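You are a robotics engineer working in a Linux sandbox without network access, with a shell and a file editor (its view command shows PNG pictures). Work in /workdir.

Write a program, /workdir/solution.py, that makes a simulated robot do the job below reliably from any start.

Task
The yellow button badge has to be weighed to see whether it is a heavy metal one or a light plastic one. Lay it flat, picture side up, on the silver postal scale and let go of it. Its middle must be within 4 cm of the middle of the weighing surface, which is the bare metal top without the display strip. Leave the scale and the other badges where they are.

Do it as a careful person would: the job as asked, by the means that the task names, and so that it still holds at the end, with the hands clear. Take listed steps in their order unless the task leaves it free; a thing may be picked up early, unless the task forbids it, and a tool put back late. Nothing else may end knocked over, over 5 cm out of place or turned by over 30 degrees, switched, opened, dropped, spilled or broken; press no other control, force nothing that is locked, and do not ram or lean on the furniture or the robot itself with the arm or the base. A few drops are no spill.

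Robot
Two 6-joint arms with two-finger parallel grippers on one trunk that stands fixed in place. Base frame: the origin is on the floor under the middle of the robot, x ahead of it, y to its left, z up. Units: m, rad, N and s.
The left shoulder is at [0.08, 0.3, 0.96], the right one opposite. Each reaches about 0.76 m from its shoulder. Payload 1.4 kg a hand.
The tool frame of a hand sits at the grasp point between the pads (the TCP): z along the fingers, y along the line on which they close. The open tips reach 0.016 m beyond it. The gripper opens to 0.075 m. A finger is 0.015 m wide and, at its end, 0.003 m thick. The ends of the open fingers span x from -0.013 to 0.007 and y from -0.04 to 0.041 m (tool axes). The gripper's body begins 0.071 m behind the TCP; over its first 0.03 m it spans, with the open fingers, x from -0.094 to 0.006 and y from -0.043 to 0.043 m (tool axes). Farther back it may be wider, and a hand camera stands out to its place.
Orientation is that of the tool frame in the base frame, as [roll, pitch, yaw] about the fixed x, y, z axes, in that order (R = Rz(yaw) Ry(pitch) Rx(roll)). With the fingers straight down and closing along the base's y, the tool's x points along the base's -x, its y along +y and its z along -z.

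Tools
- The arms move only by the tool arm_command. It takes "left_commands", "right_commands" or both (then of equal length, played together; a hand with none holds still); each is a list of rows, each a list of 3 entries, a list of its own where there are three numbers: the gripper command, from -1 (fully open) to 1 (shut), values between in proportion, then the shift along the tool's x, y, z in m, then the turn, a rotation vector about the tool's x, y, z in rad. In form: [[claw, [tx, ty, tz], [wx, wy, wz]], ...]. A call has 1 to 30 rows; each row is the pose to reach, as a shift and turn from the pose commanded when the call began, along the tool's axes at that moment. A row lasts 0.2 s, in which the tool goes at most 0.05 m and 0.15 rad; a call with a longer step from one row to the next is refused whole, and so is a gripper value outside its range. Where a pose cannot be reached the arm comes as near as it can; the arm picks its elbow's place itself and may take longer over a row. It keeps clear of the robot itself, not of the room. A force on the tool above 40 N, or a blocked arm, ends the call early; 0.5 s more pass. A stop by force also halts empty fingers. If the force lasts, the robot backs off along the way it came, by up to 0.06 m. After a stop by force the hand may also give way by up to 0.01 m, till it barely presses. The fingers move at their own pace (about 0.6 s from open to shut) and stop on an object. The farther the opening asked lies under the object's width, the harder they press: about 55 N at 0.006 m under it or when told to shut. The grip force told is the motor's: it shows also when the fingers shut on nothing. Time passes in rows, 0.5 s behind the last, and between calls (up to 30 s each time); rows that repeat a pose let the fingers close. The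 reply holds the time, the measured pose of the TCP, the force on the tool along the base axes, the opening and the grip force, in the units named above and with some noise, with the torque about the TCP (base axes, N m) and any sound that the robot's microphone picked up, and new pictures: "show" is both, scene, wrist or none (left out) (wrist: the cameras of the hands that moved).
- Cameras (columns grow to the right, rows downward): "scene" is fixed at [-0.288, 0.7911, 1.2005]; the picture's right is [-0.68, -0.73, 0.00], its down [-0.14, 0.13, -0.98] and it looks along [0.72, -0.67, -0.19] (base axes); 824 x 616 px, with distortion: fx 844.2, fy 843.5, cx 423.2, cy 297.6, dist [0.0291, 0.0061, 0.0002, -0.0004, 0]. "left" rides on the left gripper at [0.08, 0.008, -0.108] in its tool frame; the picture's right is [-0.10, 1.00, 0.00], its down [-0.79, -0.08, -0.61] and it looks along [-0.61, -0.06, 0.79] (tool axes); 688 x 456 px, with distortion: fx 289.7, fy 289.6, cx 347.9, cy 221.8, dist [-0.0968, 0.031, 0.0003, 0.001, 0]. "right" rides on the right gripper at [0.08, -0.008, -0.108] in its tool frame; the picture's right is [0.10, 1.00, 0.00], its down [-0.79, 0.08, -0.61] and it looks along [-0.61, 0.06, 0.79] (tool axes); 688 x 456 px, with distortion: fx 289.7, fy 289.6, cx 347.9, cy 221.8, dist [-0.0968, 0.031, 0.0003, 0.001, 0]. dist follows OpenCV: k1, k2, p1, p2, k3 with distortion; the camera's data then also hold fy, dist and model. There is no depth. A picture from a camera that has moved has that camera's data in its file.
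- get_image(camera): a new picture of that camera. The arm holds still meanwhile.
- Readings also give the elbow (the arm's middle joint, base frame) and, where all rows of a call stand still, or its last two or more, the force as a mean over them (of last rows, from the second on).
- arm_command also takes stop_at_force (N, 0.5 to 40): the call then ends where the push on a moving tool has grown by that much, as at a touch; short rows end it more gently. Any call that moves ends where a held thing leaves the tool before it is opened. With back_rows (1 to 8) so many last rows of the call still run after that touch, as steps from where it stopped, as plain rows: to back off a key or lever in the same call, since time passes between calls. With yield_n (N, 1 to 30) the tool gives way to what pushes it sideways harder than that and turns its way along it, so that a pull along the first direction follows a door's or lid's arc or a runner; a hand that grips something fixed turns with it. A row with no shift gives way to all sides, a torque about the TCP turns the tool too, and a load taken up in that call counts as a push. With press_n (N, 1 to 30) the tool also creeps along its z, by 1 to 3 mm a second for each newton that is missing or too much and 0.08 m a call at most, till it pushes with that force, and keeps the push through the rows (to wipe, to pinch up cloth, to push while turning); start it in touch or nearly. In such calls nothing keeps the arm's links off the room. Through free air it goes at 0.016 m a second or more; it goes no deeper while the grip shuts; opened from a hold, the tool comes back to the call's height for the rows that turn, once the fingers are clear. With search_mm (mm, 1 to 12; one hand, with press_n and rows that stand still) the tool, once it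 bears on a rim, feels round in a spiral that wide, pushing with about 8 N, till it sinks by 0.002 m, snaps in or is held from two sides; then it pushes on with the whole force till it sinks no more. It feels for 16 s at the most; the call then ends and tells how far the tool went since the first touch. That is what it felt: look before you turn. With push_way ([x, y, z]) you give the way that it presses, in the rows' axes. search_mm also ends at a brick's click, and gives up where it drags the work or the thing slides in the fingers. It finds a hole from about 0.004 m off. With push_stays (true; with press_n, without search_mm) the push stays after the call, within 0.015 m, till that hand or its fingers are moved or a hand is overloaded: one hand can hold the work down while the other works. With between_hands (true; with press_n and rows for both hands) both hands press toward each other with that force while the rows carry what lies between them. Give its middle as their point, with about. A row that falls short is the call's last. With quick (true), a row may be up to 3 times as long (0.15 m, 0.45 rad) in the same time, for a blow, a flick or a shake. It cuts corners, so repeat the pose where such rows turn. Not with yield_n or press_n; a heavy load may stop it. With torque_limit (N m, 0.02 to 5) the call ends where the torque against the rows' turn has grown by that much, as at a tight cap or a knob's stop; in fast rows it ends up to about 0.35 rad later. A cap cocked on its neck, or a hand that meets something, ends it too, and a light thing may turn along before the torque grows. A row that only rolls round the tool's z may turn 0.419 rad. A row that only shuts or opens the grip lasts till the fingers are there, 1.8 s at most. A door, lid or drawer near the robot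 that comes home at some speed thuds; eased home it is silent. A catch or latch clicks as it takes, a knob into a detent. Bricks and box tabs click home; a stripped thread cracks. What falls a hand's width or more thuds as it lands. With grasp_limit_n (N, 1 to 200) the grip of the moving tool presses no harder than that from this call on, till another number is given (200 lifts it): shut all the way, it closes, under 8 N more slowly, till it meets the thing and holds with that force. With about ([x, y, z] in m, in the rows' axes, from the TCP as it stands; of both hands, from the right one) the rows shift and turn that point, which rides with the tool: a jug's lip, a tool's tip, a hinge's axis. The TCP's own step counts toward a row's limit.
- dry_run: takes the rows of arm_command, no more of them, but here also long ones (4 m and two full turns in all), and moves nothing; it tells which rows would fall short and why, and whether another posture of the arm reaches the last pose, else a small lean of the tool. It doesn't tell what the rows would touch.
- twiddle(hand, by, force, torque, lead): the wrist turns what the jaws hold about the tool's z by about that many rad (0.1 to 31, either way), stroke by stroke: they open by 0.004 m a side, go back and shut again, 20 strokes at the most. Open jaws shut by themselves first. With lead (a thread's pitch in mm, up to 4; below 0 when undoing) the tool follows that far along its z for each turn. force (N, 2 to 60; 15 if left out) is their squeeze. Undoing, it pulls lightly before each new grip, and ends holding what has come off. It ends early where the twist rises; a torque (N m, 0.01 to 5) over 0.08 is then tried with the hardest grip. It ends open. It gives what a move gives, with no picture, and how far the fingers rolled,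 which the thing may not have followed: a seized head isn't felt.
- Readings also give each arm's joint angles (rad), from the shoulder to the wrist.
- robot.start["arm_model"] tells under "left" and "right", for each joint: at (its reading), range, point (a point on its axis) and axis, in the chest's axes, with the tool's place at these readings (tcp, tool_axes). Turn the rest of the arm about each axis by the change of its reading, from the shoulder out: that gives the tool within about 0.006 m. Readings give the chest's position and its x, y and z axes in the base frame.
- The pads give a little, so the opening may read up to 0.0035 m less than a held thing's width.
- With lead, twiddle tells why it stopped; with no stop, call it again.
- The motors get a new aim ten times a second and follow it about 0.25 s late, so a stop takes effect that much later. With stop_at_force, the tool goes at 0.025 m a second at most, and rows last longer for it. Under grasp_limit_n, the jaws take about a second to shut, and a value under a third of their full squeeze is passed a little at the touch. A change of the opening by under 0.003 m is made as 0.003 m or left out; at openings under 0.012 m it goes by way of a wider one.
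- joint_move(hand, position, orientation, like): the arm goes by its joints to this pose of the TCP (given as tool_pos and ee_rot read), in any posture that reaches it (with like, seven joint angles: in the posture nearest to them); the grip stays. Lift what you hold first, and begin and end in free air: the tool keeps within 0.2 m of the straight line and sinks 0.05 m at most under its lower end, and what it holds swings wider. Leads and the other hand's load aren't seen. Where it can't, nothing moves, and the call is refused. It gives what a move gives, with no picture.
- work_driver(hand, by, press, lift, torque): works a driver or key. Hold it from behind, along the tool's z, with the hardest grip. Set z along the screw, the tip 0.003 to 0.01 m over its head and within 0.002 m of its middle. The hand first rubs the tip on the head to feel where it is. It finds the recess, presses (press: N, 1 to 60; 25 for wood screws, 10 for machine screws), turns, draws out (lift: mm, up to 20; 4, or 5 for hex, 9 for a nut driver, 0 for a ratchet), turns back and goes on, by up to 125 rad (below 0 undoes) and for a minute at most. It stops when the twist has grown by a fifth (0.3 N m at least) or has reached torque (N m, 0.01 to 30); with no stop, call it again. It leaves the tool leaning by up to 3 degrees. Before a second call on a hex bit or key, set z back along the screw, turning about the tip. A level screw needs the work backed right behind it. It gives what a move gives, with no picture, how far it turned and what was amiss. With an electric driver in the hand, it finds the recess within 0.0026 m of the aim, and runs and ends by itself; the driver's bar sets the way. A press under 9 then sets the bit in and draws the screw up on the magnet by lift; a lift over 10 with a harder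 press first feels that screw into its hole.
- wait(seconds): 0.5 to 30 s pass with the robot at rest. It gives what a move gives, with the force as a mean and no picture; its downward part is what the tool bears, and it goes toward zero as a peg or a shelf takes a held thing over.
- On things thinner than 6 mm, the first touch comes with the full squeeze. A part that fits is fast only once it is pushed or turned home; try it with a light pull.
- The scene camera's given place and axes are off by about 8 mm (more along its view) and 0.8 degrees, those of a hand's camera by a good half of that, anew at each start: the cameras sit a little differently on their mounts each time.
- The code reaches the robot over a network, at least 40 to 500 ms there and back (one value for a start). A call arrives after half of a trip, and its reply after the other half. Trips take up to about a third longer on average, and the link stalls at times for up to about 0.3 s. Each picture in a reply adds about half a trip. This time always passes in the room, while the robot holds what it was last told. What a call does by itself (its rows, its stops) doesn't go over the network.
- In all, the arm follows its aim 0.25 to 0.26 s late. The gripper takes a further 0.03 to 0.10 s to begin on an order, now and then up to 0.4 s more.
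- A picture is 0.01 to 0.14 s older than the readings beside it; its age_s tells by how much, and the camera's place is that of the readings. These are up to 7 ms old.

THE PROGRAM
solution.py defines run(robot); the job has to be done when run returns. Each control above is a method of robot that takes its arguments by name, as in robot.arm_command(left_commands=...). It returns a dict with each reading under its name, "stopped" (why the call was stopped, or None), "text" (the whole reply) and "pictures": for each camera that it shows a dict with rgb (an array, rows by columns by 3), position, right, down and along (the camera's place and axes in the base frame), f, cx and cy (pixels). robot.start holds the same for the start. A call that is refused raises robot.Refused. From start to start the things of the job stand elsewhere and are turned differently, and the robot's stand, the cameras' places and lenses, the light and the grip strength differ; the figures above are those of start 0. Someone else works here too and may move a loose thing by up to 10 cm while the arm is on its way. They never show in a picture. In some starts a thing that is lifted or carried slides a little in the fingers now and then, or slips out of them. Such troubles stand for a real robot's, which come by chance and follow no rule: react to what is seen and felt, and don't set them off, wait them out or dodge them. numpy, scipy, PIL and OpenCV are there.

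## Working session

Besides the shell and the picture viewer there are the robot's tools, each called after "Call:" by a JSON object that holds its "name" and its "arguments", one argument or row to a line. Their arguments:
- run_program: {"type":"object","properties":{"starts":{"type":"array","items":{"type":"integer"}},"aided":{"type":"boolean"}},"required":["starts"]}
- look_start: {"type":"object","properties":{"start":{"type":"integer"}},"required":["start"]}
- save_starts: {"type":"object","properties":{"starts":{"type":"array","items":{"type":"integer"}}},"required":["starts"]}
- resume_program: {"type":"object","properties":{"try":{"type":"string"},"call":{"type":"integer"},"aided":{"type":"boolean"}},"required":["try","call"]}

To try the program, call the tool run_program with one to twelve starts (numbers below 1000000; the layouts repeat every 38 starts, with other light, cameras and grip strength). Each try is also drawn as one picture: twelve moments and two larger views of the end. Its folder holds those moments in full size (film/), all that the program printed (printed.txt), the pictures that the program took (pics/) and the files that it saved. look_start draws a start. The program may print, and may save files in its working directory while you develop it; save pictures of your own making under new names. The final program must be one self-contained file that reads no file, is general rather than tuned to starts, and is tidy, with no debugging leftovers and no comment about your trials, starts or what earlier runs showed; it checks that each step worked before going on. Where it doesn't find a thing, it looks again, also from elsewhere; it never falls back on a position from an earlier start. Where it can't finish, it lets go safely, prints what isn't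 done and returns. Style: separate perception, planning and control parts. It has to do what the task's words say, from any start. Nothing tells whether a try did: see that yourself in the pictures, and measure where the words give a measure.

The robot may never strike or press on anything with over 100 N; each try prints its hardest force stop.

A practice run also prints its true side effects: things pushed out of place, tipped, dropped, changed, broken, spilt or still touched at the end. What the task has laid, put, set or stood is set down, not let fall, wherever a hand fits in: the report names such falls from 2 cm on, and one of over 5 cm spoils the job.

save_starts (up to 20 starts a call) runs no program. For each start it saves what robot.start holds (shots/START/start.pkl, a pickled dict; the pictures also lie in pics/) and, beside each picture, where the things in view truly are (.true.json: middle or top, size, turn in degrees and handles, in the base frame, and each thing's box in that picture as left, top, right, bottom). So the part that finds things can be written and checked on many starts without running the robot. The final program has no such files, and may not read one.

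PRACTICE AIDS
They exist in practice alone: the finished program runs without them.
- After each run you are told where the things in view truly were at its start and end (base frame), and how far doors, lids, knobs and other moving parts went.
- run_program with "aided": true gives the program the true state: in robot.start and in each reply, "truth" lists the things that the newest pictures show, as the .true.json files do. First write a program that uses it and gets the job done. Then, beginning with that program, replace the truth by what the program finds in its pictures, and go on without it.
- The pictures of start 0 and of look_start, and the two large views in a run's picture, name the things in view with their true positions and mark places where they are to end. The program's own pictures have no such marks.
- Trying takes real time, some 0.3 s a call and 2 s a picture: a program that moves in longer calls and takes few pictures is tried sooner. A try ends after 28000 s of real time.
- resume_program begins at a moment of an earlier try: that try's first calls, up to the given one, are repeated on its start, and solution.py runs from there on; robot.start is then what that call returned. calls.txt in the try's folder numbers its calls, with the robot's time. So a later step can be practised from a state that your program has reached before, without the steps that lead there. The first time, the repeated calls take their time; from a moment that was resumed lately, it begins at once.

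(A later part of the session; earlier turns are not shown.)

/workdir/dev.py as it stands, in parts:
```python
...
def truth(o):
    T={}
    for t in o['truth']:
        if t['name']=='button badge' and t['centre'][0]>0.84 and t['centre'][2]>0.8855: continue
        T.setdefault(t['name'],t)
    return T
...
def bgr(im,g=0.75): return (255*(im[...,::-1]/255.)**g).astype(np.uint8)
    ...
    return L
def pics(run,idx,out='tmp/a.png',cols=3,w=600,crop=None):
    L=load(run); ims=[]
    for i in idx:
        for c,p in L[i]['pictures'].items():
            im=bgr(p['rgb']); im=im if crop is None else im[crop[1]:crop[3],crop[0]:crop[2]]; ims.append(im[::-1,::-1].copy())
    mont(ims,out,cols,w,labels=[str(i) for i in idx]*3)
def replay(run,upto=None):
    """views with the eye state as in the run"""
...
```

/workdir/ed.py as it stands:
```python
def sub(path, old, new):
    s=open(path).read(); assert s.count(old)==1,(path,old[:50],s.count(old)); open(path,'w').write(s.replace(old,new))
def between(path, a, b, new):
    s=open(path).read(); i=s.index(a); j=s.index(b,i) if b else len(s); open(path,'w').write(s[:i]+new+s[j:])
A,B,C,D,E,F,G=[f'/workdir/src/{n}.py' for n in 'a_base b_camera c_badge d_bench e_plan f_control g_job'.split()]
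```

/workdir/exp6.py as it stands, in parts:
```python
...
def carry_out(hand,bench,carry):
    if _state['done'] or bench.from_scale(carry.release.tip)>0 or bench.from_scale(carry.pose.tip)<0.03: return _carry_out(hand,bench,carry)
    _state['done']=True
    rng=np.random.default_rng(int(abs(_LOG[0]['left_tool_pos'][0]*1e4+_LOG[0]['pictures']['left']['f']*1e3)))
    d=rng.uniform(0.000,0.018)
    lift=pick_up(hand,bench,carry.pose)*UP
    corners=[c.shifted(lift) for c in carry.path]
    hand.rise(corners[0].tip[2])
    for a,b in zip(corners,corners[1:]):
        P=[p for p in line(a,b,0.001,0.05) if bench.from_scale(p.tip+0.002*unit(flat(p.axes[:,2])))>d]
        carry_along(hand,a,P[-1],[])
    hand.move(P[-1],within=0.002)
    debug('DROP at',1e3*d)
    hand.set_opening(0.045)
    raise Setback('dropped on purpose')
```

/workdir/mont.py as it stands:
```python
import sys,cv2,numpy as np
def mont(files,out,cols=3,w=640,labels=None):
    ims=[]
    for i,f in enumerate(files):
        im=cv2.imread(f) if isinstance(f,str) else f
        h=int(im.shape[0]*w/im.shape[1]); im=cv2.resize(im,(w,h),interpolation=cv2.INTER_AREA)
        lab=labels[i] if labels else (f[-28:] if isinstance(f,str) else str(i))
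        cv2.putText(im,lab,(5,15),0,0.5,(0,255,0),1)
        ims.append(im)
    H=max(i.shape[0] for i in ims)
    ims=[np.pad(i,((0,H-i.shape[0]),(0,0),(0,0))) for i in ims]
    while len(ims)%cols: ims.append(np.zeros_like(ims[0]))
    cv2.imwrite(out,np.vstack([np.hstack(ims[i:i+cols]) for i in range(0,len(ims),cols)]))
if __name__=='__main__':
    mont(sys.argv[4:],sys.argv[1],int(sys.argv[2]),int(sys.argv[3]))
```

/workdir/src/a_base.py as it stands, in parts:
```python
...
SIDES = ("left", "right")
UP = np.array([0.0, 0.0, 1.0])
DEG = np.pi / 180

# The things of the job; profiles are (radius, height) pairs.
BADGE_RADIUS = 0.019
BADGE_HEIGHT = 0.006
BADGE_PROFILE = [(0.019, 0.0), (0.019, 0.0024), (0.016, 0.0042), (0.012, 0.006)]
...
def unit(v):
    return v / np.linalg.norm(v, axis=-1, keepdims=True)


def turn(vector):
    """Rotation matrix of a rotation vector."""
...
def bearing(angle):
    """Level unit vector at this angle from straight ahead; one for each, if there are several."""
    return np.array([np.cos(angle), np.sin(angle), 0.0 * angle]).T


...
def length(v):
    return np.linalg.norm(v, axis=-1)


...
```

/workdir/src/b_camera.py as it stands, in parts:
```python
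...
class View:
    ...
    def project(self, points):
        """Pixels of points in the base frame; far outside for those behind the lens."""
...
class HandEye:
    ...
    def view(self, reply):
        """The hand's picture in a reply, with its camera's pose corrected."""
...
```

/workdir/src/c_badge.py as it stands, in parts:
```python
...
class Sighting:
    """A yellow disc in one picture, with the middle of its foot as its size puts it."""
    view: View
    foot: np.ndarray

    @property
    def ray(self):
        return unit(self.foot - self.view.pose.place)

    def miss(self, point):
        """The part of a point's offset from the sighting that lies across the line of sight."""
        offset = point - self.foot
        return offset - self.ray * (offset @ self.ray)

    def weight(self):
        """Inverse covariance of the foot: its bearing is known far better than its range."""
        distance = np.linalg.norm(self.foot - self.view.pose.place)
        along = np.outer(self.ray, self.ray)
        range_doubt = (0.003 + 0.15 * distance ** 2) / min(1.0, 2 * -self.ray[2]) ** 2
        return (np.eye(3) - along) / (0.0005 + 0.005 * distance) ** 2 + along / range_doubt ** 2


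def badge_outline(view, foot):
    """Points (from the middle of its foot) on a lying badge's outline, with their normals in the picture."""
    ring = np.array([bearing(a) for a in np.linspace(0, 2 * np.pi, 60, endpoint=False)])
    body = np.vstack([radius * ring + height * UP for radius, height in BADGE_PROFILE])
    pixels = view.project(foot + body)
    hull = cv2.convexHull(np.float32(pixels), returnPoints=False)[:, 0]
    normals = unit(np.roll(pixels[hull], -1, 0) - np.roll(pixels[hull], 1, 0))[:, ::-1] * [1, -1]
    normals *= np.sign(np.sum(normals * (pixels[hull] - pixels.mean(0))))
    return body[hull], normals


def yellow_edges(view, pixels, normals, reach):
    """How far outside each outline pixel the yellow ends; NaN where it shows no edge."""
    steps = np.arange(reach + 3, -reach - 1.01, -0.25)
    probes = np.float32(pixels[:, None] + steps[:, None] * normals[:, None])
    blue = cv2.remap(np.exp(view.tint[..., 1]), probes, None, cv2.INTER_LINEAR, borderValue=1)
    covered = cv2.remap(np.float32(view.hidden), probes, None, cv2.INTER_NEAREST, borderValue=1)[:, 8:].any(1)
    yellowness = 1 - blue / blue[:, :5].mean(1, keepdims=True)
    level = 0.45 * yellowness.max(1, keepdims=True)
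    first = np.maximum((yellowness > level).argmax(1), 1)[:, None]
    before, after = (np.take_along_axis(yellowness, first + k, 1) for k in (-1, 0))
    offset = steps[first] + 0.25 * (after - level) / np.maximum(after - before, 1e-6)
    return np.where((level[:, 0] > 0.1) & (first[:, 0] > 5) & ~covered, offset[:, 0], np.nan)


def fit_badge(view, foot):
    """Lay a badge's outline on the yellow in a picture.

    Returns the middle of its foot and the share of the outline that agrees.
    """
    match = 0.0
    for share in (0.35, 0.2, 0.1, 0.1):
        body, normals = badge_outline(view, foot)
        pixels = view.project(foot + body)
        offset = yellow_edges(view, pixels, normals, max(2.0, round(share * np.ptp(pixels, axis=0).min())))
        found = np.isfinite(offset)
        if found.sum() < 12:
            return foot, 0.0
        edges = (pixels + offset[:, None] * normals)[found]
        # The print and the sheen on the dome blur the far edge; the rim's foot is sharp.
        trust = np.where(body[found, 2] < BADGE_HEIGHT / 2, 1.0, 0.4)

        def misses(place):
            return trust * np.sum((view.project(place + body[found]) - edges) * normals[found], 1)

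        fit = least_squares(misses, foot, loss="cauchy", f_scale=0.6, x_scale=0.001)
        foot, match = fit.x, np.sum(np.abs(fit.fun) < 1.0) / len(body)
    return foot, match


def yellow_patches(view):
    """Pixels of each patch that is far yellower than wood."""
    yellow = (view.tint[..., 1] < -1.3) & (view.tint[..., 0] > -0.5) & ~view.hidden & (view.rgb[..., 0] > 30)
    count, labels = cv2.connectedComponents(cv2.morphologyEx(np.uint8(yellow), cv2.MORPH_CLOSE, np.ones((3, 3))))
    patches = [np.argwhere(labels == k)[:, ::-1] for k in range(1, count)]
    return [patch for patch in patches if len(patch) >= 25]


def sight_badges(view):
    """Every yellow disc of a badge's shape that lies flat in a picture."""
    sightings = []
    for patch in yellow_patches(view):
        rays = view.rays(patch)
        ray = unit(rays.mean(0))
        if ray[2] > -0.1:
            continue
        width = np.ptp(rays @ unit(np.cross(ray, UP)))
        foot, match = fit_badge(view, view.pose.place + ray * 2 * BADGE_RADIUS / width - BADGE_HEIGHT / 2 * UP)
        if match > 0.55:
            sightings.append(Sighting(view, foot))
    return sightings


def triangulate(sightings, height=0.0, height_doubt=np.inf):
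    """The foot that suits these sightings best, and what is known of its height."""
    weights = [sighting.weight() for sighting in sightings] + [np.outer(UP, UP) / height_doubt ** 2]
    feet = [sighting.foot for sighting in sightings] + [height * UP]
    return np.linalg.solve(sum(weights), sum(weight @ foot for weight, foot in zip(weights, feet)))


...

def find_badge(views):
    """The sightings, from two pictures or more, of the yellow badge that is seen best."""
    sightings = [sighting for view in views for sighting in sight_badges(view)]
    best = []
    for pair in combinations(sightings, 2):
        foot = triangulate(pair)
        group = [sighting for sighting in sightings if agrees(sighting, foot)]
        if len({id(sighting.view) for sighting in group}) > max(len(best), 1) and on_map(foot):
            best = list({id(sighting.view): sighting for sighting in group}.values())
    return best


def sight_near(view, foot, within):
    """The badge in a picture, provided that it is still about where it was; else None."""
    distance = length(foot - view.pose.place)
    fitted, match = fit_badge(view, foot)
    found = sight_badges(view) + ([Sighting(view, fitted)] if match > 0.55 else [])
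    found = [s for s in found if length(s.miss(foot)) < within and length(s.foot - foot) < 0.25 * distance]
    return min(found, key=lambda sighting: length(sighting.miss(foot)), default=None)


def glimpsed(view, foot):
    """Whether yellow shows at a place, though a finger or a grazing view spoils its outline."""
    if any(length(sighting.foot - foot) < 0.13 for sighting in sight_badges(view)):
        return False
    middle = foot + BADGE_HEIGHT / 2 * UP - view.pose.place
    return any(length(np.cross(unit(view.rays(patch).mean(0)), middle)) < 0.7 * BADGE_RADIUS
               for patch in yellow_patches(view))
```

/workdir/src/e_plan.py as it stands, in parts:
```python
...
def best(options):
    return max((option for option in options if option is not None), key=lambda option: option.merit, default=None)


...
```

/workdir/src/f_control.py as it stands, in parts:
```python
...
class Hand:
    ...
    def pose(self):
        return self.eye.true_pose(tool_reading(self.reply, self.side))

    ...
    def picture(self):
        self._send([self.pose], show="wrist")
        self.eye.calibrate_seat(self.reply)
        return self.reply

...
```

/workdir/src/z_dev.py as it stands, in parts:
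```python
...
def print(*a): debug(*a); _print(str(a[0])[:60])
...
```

```bash
cd /workdir && cp -r src src_bak13 && python - <<'E'
from ed import *
sub(A,'UP = np.array([0.0, 0.0, 1.0])\n','UP = np.array([0.0, 0.0, 1.0])\nLEVEL = np.eye(3)\n')
sub(C,'''    view: View
    foot: np.ndarray
''','''    view: View
    foot: np.ndarray
    axes: np.ndarray
    match: float
''')
sub(C,'''"""A yellow disc in one picture, with the middle of its foot as its size puts it."""''','''"""A yellow disc in one picture: the middle of its foot as its size puts it, its tilt, and how well they fit."""''')
between(C,'def badge_outline','def yellow_edges','''def badge_outline(view, foot, axes):
    """Points on a badge's outline, in its own axes, with their normals in the picture."""
    ring = bearing(np.linspace(0, 2 * np.pi, 60, endpoint=False))
    body = np.vstack([radius * ring + height * UP for radius, height in BADGE_PROFILE])
    pixels = view.project(foot + body @ axes.T)
    hull = cv2.convexHull(np.float32(pixels), returnPoints=False)[:, 0]
    normals = unit(np.roll(pixels[hull], -1, 0) - np.roll(pixels[hull], 1, 0))[:, ::-1] * [1, -1]
    normals *= np.sign(np.sum(normals * (pixels[hull] - pixels.mean(0))))
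    return body[hull], normals


''')
between(C,'def fit_badge','def yellow_patches','''def fit_badge(view, foot, axes):
    """Lay the outline of a badge with these axes on the yellow in a picture; None if it doesn't fit."""
    match = 0.0
    for share in (0.35, 0.2, 0.1, 0.1):
        body, normals = badge_outline(view, foot, axes)
        pixels = view.project(foot + body @ axes.T)
        offset = yellow_edges(view, pixels, normals, max(2.0, round(share * np.ptp(pixels, axis=0).min())))
        found = np.isfinite(offset)
        if found.sum() < 12:
            return None
        edges = (pixels + offset[:, None] * normals)[found]
        # The print and the sheen on the dome blur the far edge; the rim's foot is sharp.
        trust = np.where(body[found, 2] < BADGE_HEIGHT / 2, 1.0, 0.4)

        def misses(place):
            return trust * np.sum((view.project(place + body[found] @ axes.T) - edges) * normals[found], 1)

        fit = least_squares(misses, foot, loss="cauchy", f_scale=0.6, x_scale=0.001)
        foot, match = fit.x, np.sum(np.abs(fit.fun) < 1.0) / len(body)
    return Sighting(view, foot, axes, match) if match > 0.55 else None


''')
between(C,'def sight_badges','def triangulate','''def sight_badges(view, axes):
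    """Every yellow disc in a picture that has the shape of a badge with these axes."""
    sightings = []
    for patch in yellow_patches(view):
        rays = view.rays(patch)
        ray = unit(rays.mean(0))
        if ray[2] < -0.1:
            width = np.ptp(rays @ unit(np.cross(ray, axes[:, 2])))
            middle = view.pose.place + ray * 2 * BADGE_RADIUS / width
            sightings.append(fit_badge(view, middle - BADGE_HEIGHT / 2 * axes[:, 2], axes))
    return list(filter(None, sightings))


''')
sub(C,'''def find_badge(views):
    """The sightings, from two pictures or more, of the yellow badge that is seen best."""
    sightings = [sighting for view in views for sighting in sight_badges(view)]''','''def find_badge(views, axes):
    """The sightings, from two pictures or more, of the yellow badge with these axes that is seen best."""
    sightings = [sighting for view in views for sighting in sight_badges(view, axes)]''')
sub(C,'''def sight_near(view, foot, within):''','''def sight_near(view, foot, axes, within):''')
sub(C,'''    fitted, match = fit_badge(view, foot)
    found = sight_badges(view) + ([Sighting(view, fitted)] if match > 0.55 else [])
''','''    found = filter(None, sight_badges(view, axes) + [fit_badge(view, foot, axes)])
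''')
sub(C,'for sighting in sight_badges(view)):','for sighting in sight_badges(view, LEVEL)):')
E
cat > t28.py <<'E'
# flat vs propped hypothesis per survey
from dev import *
import dev,os,sys,time
dev.debug=lambda *a,**k:None
from multiprocessing import Pool
def job(d):
    run=os.path.basename(d); L,V,eye=replay(run); I=sorted(V); out=[]
    S=[]; k=0
    while k+6<=len(I):
        if [V[i].side for i in I[k:k+6]]==['left']*3+['right']*3 and all(V[i].reply[V[i].side+'_tool_pos'][2]>1.08 for i in I[k:k+6]): S.append(I[k:k+6]); k+=6
        else: k+=1
    for s in S[:5]:
        T=[truth(L[i]).get('button badge') for i in s]; T=[t for t in T if t][0]
        t0=time.time(); q=[]
        for ax in [LEVEL]+[turn(np.cross(UP,bearing(a))*30*DEG) for a in np.arange(8)*np.pi/4]:
            g=find_badge([V[i] for i in s],ax); q.append((sum(x.match for x in g),len(g),triangulate(g) if g else np.zeros(3)))
        k=1+np.argmax([x[0] for x in q[1:]])
        out.append(f"{run} #{s[0]} tilt {T['tilt']} flat {q[0][0]:.2f}/{q[0][1]} best {q[k][0]:.2f}/{q[k][1]} dir {45*(k-1)} err {1e3*(q[k if T['tilt']>10 else 0][2]-T['centre'])} {time.time()-t0:.1f}s")
    return out
with Pool(2) as p:
    for o in p.map(job,sum([sorted(glob.glob(f'runs/{r}_*')) for r in sys.argv[1:]],[]),1): print(*o,sep='\n')
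E
python t28.py 014 013
```

```text
014_start1 #6 tilt 0 flat 4.73/5 best 1.26/2 dir 225 err [ 0.51  1.32 -5.5 ] 2.4s
014_start1 #53 tilt 29 flat 1.23/2 best 4.19/5 dir 90 err [ 1.98  0.07 -6.78] 2.3s
014_start1 #69 tilt 29 flat 0.00/0 best 4.10/5 dir 90 err [ 2.05 -0.28 -6.73] 2.2s
014_start1 #81 tilt 29 flat 0.00/0 best 4.74/6 dir 90 err [ 2.27 -1.   -5.58] 3.2s
014_start1 #97 tilt 29 flat 0.00/0 best 4.04/5 dir 90 err [ 0.59  1.09 -6.58] 2.2s
014_start10 #6 tilt 0 flat 3.65/4 best 0.00/0 dir 0 err [ 0.19  0.83 -2.35] 2.7s
014_start10 #53 tilt 0 flat 2.00/3 best 1.84/3 dir 135 err [-4.14  3.02  2.55] 2.6s
014_start10 #129 tilt 0 flat 5.86/6 best 2.96/5 dir 135 err [-0.24  1.2  -0.96] 3.9s
014_start11 #6 tilt 0 flat 4.26/5 best 1.98/3 dir 90 err [-1.99  1.71  0.07] 2.1s
014_start11 #51 tilt 31 flat 0.00/0 best 4.29/5 dir 90 err [-0.86 -0.67 -1.44] 2.4s
014_start11 #63 tilt 31 flat 0.00/0 best 3.80/5 dir 90 err [-1.14  1.27 -0.39] 2.6s
014_start12 #6 tilt 0 flat 3.44/4 best 2.09/3 dir 45 err [-2.73  0.07  1.24] 2.1s
014_start12 #30 tilt 0 flat 3.44/4 best 1.89/3 dir 45 err [-2.02 -0.34  0.57] 2.1s
014_start12 #87 tilt 0 flat 5.64/6 best 2.45/3 dir 270 err [-1.45  1.58  2.43] 2.9s
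014_start13 #6 tilt 0 flat 4.46/5 best 2.10/3 dir 270 err [  4.26  -1.55 -10.  ] 2.4s
014_start13 #54 tilt 30 flat 1.23/2 best 2.44/3 dir 90 err [-13.79   7.07   5.63] 2.3s
014_start13 #70 tilt 30 flat 1.85/3 best 2.31/3 dir 90 err [-15.66   8.58   7.92] 2.2s
014_start13 #86 tilt 30 flat 1.93/3 best 2.45/3 dir 135 err [-10.56   5.83   3.55] 2.3s
014_start13 #102 tilt 30 flat 1.99/3 best 2.45/3 dir 135 err [-9.66  5.01  3.04] 2.1s
014_start16 #6 tilt 0 flat 4.30/5 best 2.13/3 dir 135 err [  6.08  -3.93 -13.97] 2.9s
014_start16 #51 tilt 30 flat 0.00/0 best 4.09/5 dir 90 err [  4.87  -6.83 -12.79] 3.0s
014_start16 #63 tilt 30 flat 0.00/0 best 4.79/6 dir 90 err [  1.65  -5.95 -11.71] 2.9s
014_start16 #91 tilt 30 flat 1.18/2 best 4.74/6 dir 90 err [-1.69 -3.74 -9.67] 3.2s
014_start16 #107 tilt 30 flat 0.00/0 best 4.87/6 dir 90 err [-1.29 -3.58 -9.59] 2.9s
014_start5 #6 tilt 0 flat 4.83/5 best 1.39/2 dir 135 err [ 4.87 -1.14 -2.9 ] 2.4s
014_start5 #51 tilt 31 flat 0.00/0 best 2.87/4 dir 135 err [ 4.5  -5.35  0.92] 2.1s
014_start5 #63 tilt 31 flat 0.00/0 best 3.17/4 dir 90 err [ 4.83 -7.96 -2.38] 2.4s
014_start7 #6 tilt 0 flat 4.54/5 best 1.20/2 dir 0 err [ 0.06  0.72 -3.19] 4.1s
014_start7 #56 tilt 0 flat 2.45/3 best 1.19/2 dir 135 err [-0.38 -0.32 -1.45] 3.2s
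014_start7 #122 tilt 0 flat 4.94/5 best 2.26/4 dir 180 err [-0.08  0.05 -1.88] 4.0s
013_start0 #6 tilt 0 flat 4.56/5 best 1.92/3 dir 45 err [ 1.79  0.01 -3.18] 1.8s
013_start0 #46 tilt 0 flat 4.46/5 best 2.04/3 dir 270 err [ 1.69  0.31 -3.08] 1.6s
013_start0 #102 tilt 0 flat 5.98/6 best 2.71/4 dir 225 err [ 0.7  -0.75 -1.98] 2.4s
013_start23 #6 tilt 0 flat 5.61/6 best 1.47/2 dir 45 err [-0.45  0.02 -2.91] 2.2s
013_start23 #68 tilt 0 flat 5.70/6 best 2.00/3 dir 90 err [-1.    0.36 -1.93] 1.9s
013_start24 #6 tilt 0 flat 3.58/4 best 2.02/3 dir 135 err [ 7.73 -4.87 -2.58] 2.2s
013_start24 #78 tilt 0 flat 6.00/6 best 2.39/3 dir 135 err [-2.66 -4.9   3.3 ] 3.4s
013_start27 #6 tilt 0 flat 5.38/6 best 2.83/4 dir 45 err [-1.45  1.66  0.41] 2.2s
013_start27 #46 tilt 0 flat 4.53/5 best 2.13/3 dir 45 err [-2.5   1.49  1.59] 2.9s
013_start27 #100 tilt 0 flat 6.00/6 best 2.23/3 dir 270 err [0.56 2.66 2.27] 2.4s
013_start38 #6 tilt 0 flat 4.56/5 best 1.97/3 dir 270 err [ 3.18  0.16 -4.15] 1.4s
013_start38 #64 tilt 0 flat 5.98/6 best 2.13/3 dir 225 err [ 1.11 -0.27 -0.77] 1.9s
013_start4 #6 tilt 0 flat 5.46/6 best 1.47/2 dir 45 err [ 0.11 -1.14 -8.4 ] 2.4s
013_start4 #45 tilt 0 flat 5.12/6 best 2.05/3 dir 45 err [ 0.68 -1.54 -7.94] 2.3s
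013_start4 #101 tilt 0 flat 5.00/5 best 1.86/3 dir 315 err [-1.2  -1.16 -7.04] 2.3s
013_start42 #6 tilt 0 flat 5.36/6 best 2.08/3 dir 45 err [-0.12 -1.49 -8.23] 2.2s
013_start42 #50 tilt 0 flat 5.13/6 best 2.00/3 dir 45 err [ 0.44 -1.03 -8.23] 2.2s
013_start42 #110 tilt 0 flat 5.00/5 best 1.26/2 dir 315 err [-1.25 -1.32 -6.83] 2.4s
013_start52 #6 tilt 0 flat 3.69/4 best 1.32/2 dir 225 err [-4.95  2.3  -1.2 ] 2.9s
013_start52 #29 tilt 0 flat 4.82/5 best 1.21/2 dir 270 err [-8.74  0.04  5.42] 3.0s
013_start52 #84 tilt 0 flat 4.92/5 best 0.00/0 dir 0 err [ 3.31  4.01 -2.81] 3.1s
013_start61 #6 tilt 0 flat 5.49/6 best 1.44/2 dir 90 err [ 0.82  0.36 -4.01] 2.0s
013_start61 #71 tilt 0 flat 5.80/6 best 1.96/3 dir 135 err [ 0.63 -0.16 -2.62] 2.1s
013_start63 #6 tilt 0 flat 4.38/5 best 1.98/3 dir 45 err [-5.45  2.42 -3.36] 1.4s
013_start63 #53 tilt 0 flat 4.09/5 best 2.05/3 dir 0 err [-1.81  4.71 -4.  ] 1.5s
013_start63 #96 tilt 0 flat 4.79/6 best 2.68/4 dir 0 err [-0.27  4.26 -4.42] 1.7s
013_start63 #149 tilt 0 flat 4.36/5 best 1.25/2 dir 45 err [-2.96  3.78 -3.33] 1.5s
013_start63 #208 tilt 0 flat 5.61/6 best 1.24/2 dir 90 err [ 1.81  2.15 -5.29] 1.7s
013_start65 #6 tilt 0 flat 5.61/6 best 1.33/2 dir 45 err [-1.21  1.63  0.26] 1.9s
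013_start65 #53 tilt 0 flat 5.32/6 best 1.54/2 dir 90 err [-1.61  2.05  1.95] 1.8s
013_start65 #109 tilt 0 flat 5.87/6 best 1.85/3 dir 315 err [0.4  2.25 2.23] 2.1s
013_start8 #6 tilt 0 flat 4.63/5 best 1.73/3 dir 315 err [ 1.97 -2.57 -3.15] 2.3s
013_start8 #64 tilt 0 flat 6.00/6 best 2.27/3 dir 180 err [-0.82 -2.11 -1.97] 3.0s
```

```bash
cd /workdir && python - <<'E'
from dev import *
ims=[]
for s,I in ((10,[53,55,57,59,61,63]),(7,[56,58,60,62,64,66]),(13,[54,56,58,60,62,64])):
    L,V,eye=replay(f'014_start{s}',max(I))
    for i in I:
        T=truth(L[I[0]]); c=np.array(T['button badge']['centre'])
        v=V[i]; p=v.project(c).astype(int); r=int(0.04*v.focal/length(c-v.pose.place))
        im=cv2.copyMakeBorder(bgr(v.rgb),200,200,200,200,cv2.BORDER_CONSTANT)
        p=np.clip(p,-100,[780,550])
        im=im[p[1]+200-r:p[1]+200+r,p[0]+200-r:p[0]+200+r]
        im=cv2.resize(im,(220,220),interpolation=cv2.INTER_CUBIC)
        out=[]
        for ax,col in ((LEVEL,(0,0,255)),(turn(np.cross(UP,bearing(np.pi/2))*30*DEG),(255,0,0)),(turn(np.cross(UP,bearing(3*np.pi/4))*30*DEG),(0,255,0))):
            S=[x for x in sight_badges(v,ax) if length(x.foot-c)<.1]
            out.append([round(x.match,2) for x in S])
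            for x in S:
                b,n=badge_outline(v,x.foot,ax); px=(v.project(x.foot+b@ax.T)-p+r+.5)*110/r
                for q in px: cv2.circle(im,tuple(q.astype(int)),1,col,-1)
        print(s,i,out)
        ims.append(im[::-1,::-1].copy())
mont(ims,'tmp/a.png',6,220)
E
```

```text
10 53 [[np.float64(0.66)], [], [np.float64(0.58)]]
10 55 [[np.float64(0.73)], [np.float64(0.6)], [np.float64(0.65)]]
10 57 [[np.float64(0.61)], [np.float64(0.61)], [np.float64(0.61)]]
10 59 [[], [], []]
10 61 [[], [], []]
10 63 [[], [], []]
7 56 [[np.float64(0.81)], [], [np.float64(0.58)]]
7 58 [[np.float64(0.82)], [], []]
7 60 [[np.float64(0.82)], [], [np.float64(0.61)]]
7 62 [[], [], []]
7 64 [[], [], []]
7 66 [[], [], []]
13 54 [[], [np.float64(0.85)], [np.float64(0.77)]]
13 56 [[np.float64(0.61)], [np.float64(0.79)], [np.float64(0.71)]]
13 58 [[np.float64(0.61)], [np.float64(0.79)], [np.float64(0.85)]]
13 60 [[], [], []]
13 62 [[], [], []]
13 64 [[], [], []]
```

View /workdir/tmp/a.png

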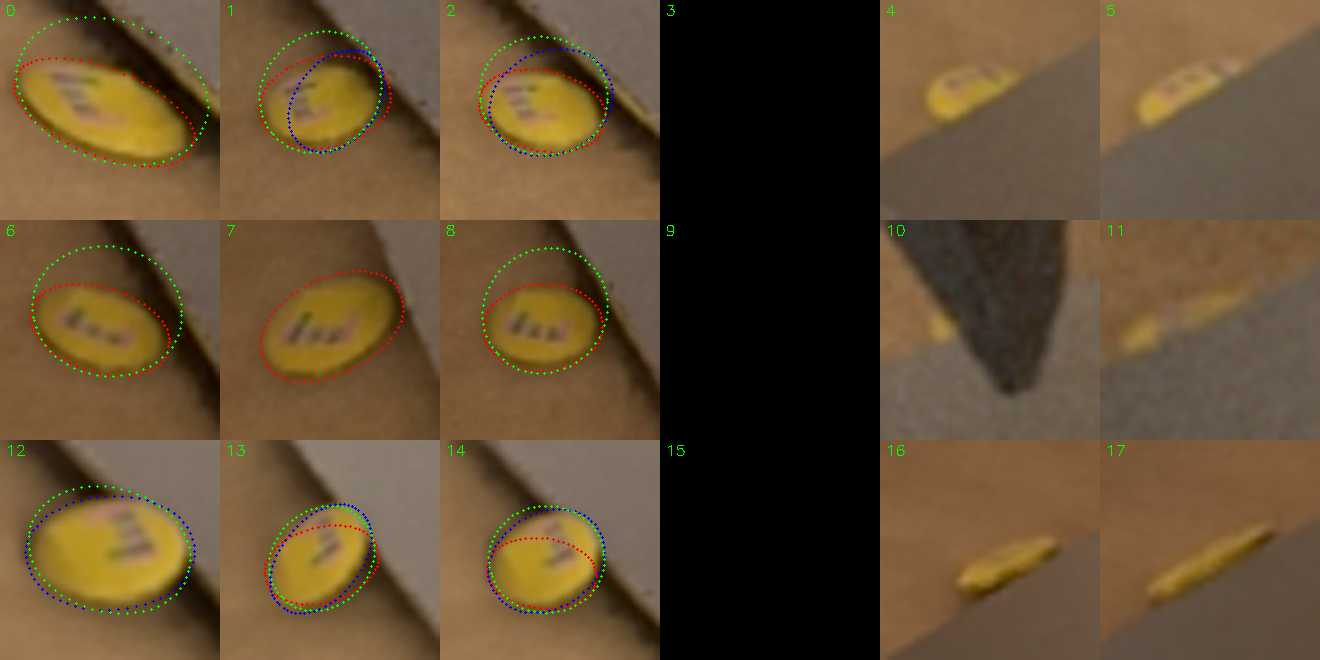

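```bash
cd /workdir && python - <<'E'
from ed import *
sub(C,'''    axes: np.ndarray
    match: float
''','''    axes: np.ndarray
''')
sub(C,'''"""A yellow disc in one picture: the middle of its foot as its size puts it, its tilt, and how well they fit."""''','''"""A yellow disc with given axes in one picture, with the middle of its foot as its size puts it."""''')
sub(C,'Sighting(view, foot, axes, match)','Sighting(view, foot, axes)')
sub(C,'''def triangulate(''','''def overlap(sighting):
    """Area that a sighting's outline shares with its yellow patch, over the area of both together."""
    body, _ = badge_outline(sighting.view, sighting.foot, sighting.axes)
    outline = np.float32(sighting.view.project(sighting.foot + body @ sighting.axes.T))
    hulls = [np.float32(cv2.convexHull(np.int32(patch))) for patch in yellow_patches(sighting.view)]
    shared, hull = max(((cv2.intersectConvexConvex(outline, hull)[0], hull) for hull in hulls), key=lambda pair: pair[0])
    return shared / (cv2.contourArea(outline) + cv2.contourArea(hull) - shared)


def triangulate(''')
E
sed -i 's/sum(x.match for x in g)/sum(overlap(x)**4 for x in g)/' t28.py; python t28.py 014 013 | cut -c1-70
```

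```text
014_start1 #6 tilt 0 flat 2.26/5 best 0.60/2 dir 225 err [ 0.51  1.32 
014_start1 #53 tilt 29 flat 0.70/2 best 1.37/5 dir 90 err [ 1.98  0.07
014_start1 #69 tilt 29 flat 0.00/0 best 1.62/5 dir 90 err [ 2.05 -0.28
014_start1 #81 tilt 29 flat 0.00/0 best 1.85/6 dir 90 err [ 2.27 -1.  
014_start1 #97 tilt 29 flat 0.00/0 best 1.34/5 dir 90 err [ 0.59  1.09
014_start10 #6 tilt 0 flat 1.70/4 best 0.00/0 dir 0 err [ 0.19  0.83 -
014_start10 #53 tilt 0 flat 1.36/3 best 0.43/2 dir 90 err [-4.14  3.02
014_start10 #129 tilt 0 flat 0.96/6 best 0.75/5 dir 135 err [-0.24  1.
014_start11 #6 tilt 0 flat 2.03/5 best 0.70/3 dir 90 err [-1.99  1.71 
014_start11 #51 tilt 31 flat 0.00/0 best 1.72/5 dir 90 err [-0.86 -0.6
014_start11 #63 tilt 31 flat 0.00/0 best 2.33/5 dir 90 err [-1.14  1.2
014_start12 #6 tilt 0 flat 1.06/4 best 0.41/3 dir 45 err [-2.73  0.07 
014_start12 #30 tilt 0 flat 1.52/4 best 0.41/3 dir 45 err [-2.02 -0.34
014_start12 #87 tilt 0 flat 0.59/6 best 0.49/3 dir 45 err [-1.45  1.58
014_start13 #6 tilt 0 flat 1.54/5 best 0.42/3 dir 270 err [  4.26  -1.
014_start13 #54 tilt 30 flat 0.74/2 best 0.96/3 dir 90 err [-13.79   7
014_start13 #70 tilt 30 flat 0.91/3 best 1.04/3 dir 90 err [-15.66   8
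014_start13 #86 tilt 30 flat 0.88/3 best 1.01/3 dir 90 err [-16.63   8
014_start13 #102 tilt 30 flat 0.91/3 best 1.08/3 dir 90 err [-15.63   
014_start16 #6 tilt 0 flat 0.96/5 best 0.48/3 dir 45 err [  6.08  -3.9
014_start16 #51 tilt 30 flat 0.00/0 best 1.14/5 dir 90 err [  4.87  -6
014_start16 #63 tilt 30 flat 0.00/0 best 1.94/6 dir 90 err [  1.65  -5
014_start16 #91 tilt 30 flat 0.40/2 best 1.46/6 dir 90 err [-1.69 -3.7
014_start16 #107 tilt 30 flat 0.00/0 best 1.35/6 dir 90 err [-1.29 -3.
014_start5 #6 tilt 0 flat 2.42/5 best 0.13/2 dir 135 err [ 4.87 -1.14 
014_start5 #51 tilt 31 flat 0.00/0 best 1.34/3 dir 90 err [11.48 -9.08
014_start5 #63 tilt 31 flat 0.00/0 best 2.07/4 dir 90 err [ 4.83 -7.96
014_start7 #6 tilt 0 flat 2.69/5 best 0.02/2 dir 0 err [ 0.06  0.72 -3
014_start7 #56 tilt 0 flat 1.98/3 best 0.55/2 dir 225 err [-0.38 -0.32
014_start7 #122 tilt 0 flat 0.83/5 best 0.82/4 dir 180 err [-0.08  0.0
013_start0 #6 tilt 0 flat 0.80/5 best 0.19/2 dir 270 err [ 1.79  0.01 
013_start0 #46 tilt 0 flat 1.11/5 best 0.40/3 dir 270 err [ 1.69  0.31
013_start0 #102 tilt 0 flat 0.64/6 best 0.42/4 dir 225 err [ 0.7  -0.7
013_start23 #6 tilt 0 flat 0.67/6 best 0.22/2 dir 90 err [-0.45  0.02 
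013_start23 #68 tilt 0 flat 0.55/6 best 0.37/3 dir 90 err [-1.    0.36
013_start24 #6 tilt 0 flat 2.20/4 best 0.78/3 dir 135 err [ 7.73 -4.87
013_start24 #78 tilt 0 flat 0.78/6 best 0.50/3 dir 90 err [-2.66 -4.9 
013_start27 #6 tilt 0 flat 0.91/6 best 0.62/4 dir 45 err [-1.45  1.66 
013_start27 #46 tilt 0 flat 0.94/5 best 0.39/3 dir 45 err [-2.5   1.49
013_start27 #100 tilt 0 flat 0.64/6 best 0.38/3 dir 45 err [0.56 2.66 
013_start38 #6 tilt 0 flat 0.69/5 best 0.34/3 dir 270 err [ 3.18  0.16
013_start38 #64 tilt 0 flat 0.65/6 best 0.38/3 dir 225 err [ 1.11 -0.2
013_start4 #6 tilt 0 flat 0.83/6 best 0.30/2 dir 45 err [ 0.11 -1.14 -
013_start4 #45 tilt 0 flat 1.07/6 best 0.52/3 dir 45 err [ 0.68 -1.54 
013_start4 #101 tilt 0 flat 0.24/5 best 0.32/3 dir 315 err [-1.2  -1.1
013_start42 #6 tilt 0 flat 1.07/6 best 0.42/3 dir 45 err [-0.12 -1.49 
013_start42 #50 tilt 0 flat 1.31/6 best 0.46/3 dir 45 err [ 0.44 -1.03
013_start42 #110 tilt 0 flat 0.36/5 best 0.26/2 dir 315 err [-1.25 -1.
013_start52 #6 tilt 0 flat 2.50/4 best 0.43/2 dir 180 err [-4.95  2.3 
013_start52 #29 tilt 0 flat 3.03/5 best 0.46/2 dir 135 err [-8.74  0.0
013_start52 #84 tilt 0 flat 1.37/5 best 0.00/0 dir 0 err [ 3.31  4.01 
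013_start61 #6 tilt 0 flat 1.14/6 best 0.29/2 dir 90 err [ 0.82  0.36 
013_start61 #71 tilt 0 flat 0.83/6 best 0.28/3 dir 135 err [ 0.63 -0.1
013_start63 #6 tilt 0 flat 1.06/5 best 0.38/3 dir 45 err [-5.45  2.42 
013_start63 #53 tilt 0 flat 1.36/5 best 0.31/3 dir 0 err [-1.81  4.71 
013_start63 #96 tilt 0 flat 1.62/6 best 0.40/2 dir 45 err [-0.27  4.26
013_start63 #149 tilt 0 flat 1.66/5 best 0.32/2 dir 45 err [-2.96  3.7
013_start63 #208 tilt 0 flat 0.34/6 best 0.17/2 dir 90 err [ 1.81  2.1
013_start65 #6 tilt 0 flat 1.10/6 best 0.20/2 dir 45 err [-1.21  1.63 
013_start65 #53 tilt 0 flat 1.28/6 best 0.33/2 dir 90 err [-1.61  2.05
013_start65 #109 tilt 0 flat 0.70/6 best 0.28/2 dir 45 err [0.4  2.25 
013_start8 #6 tilt 0 flat 1.64/5 best 0.41/2 dir 225 err [ 1.97 -2.57 
013_start8 #64 tilt 0 flat 0.52/6 best 0.32/2 dir 270 err [-0.82 -2.11
```

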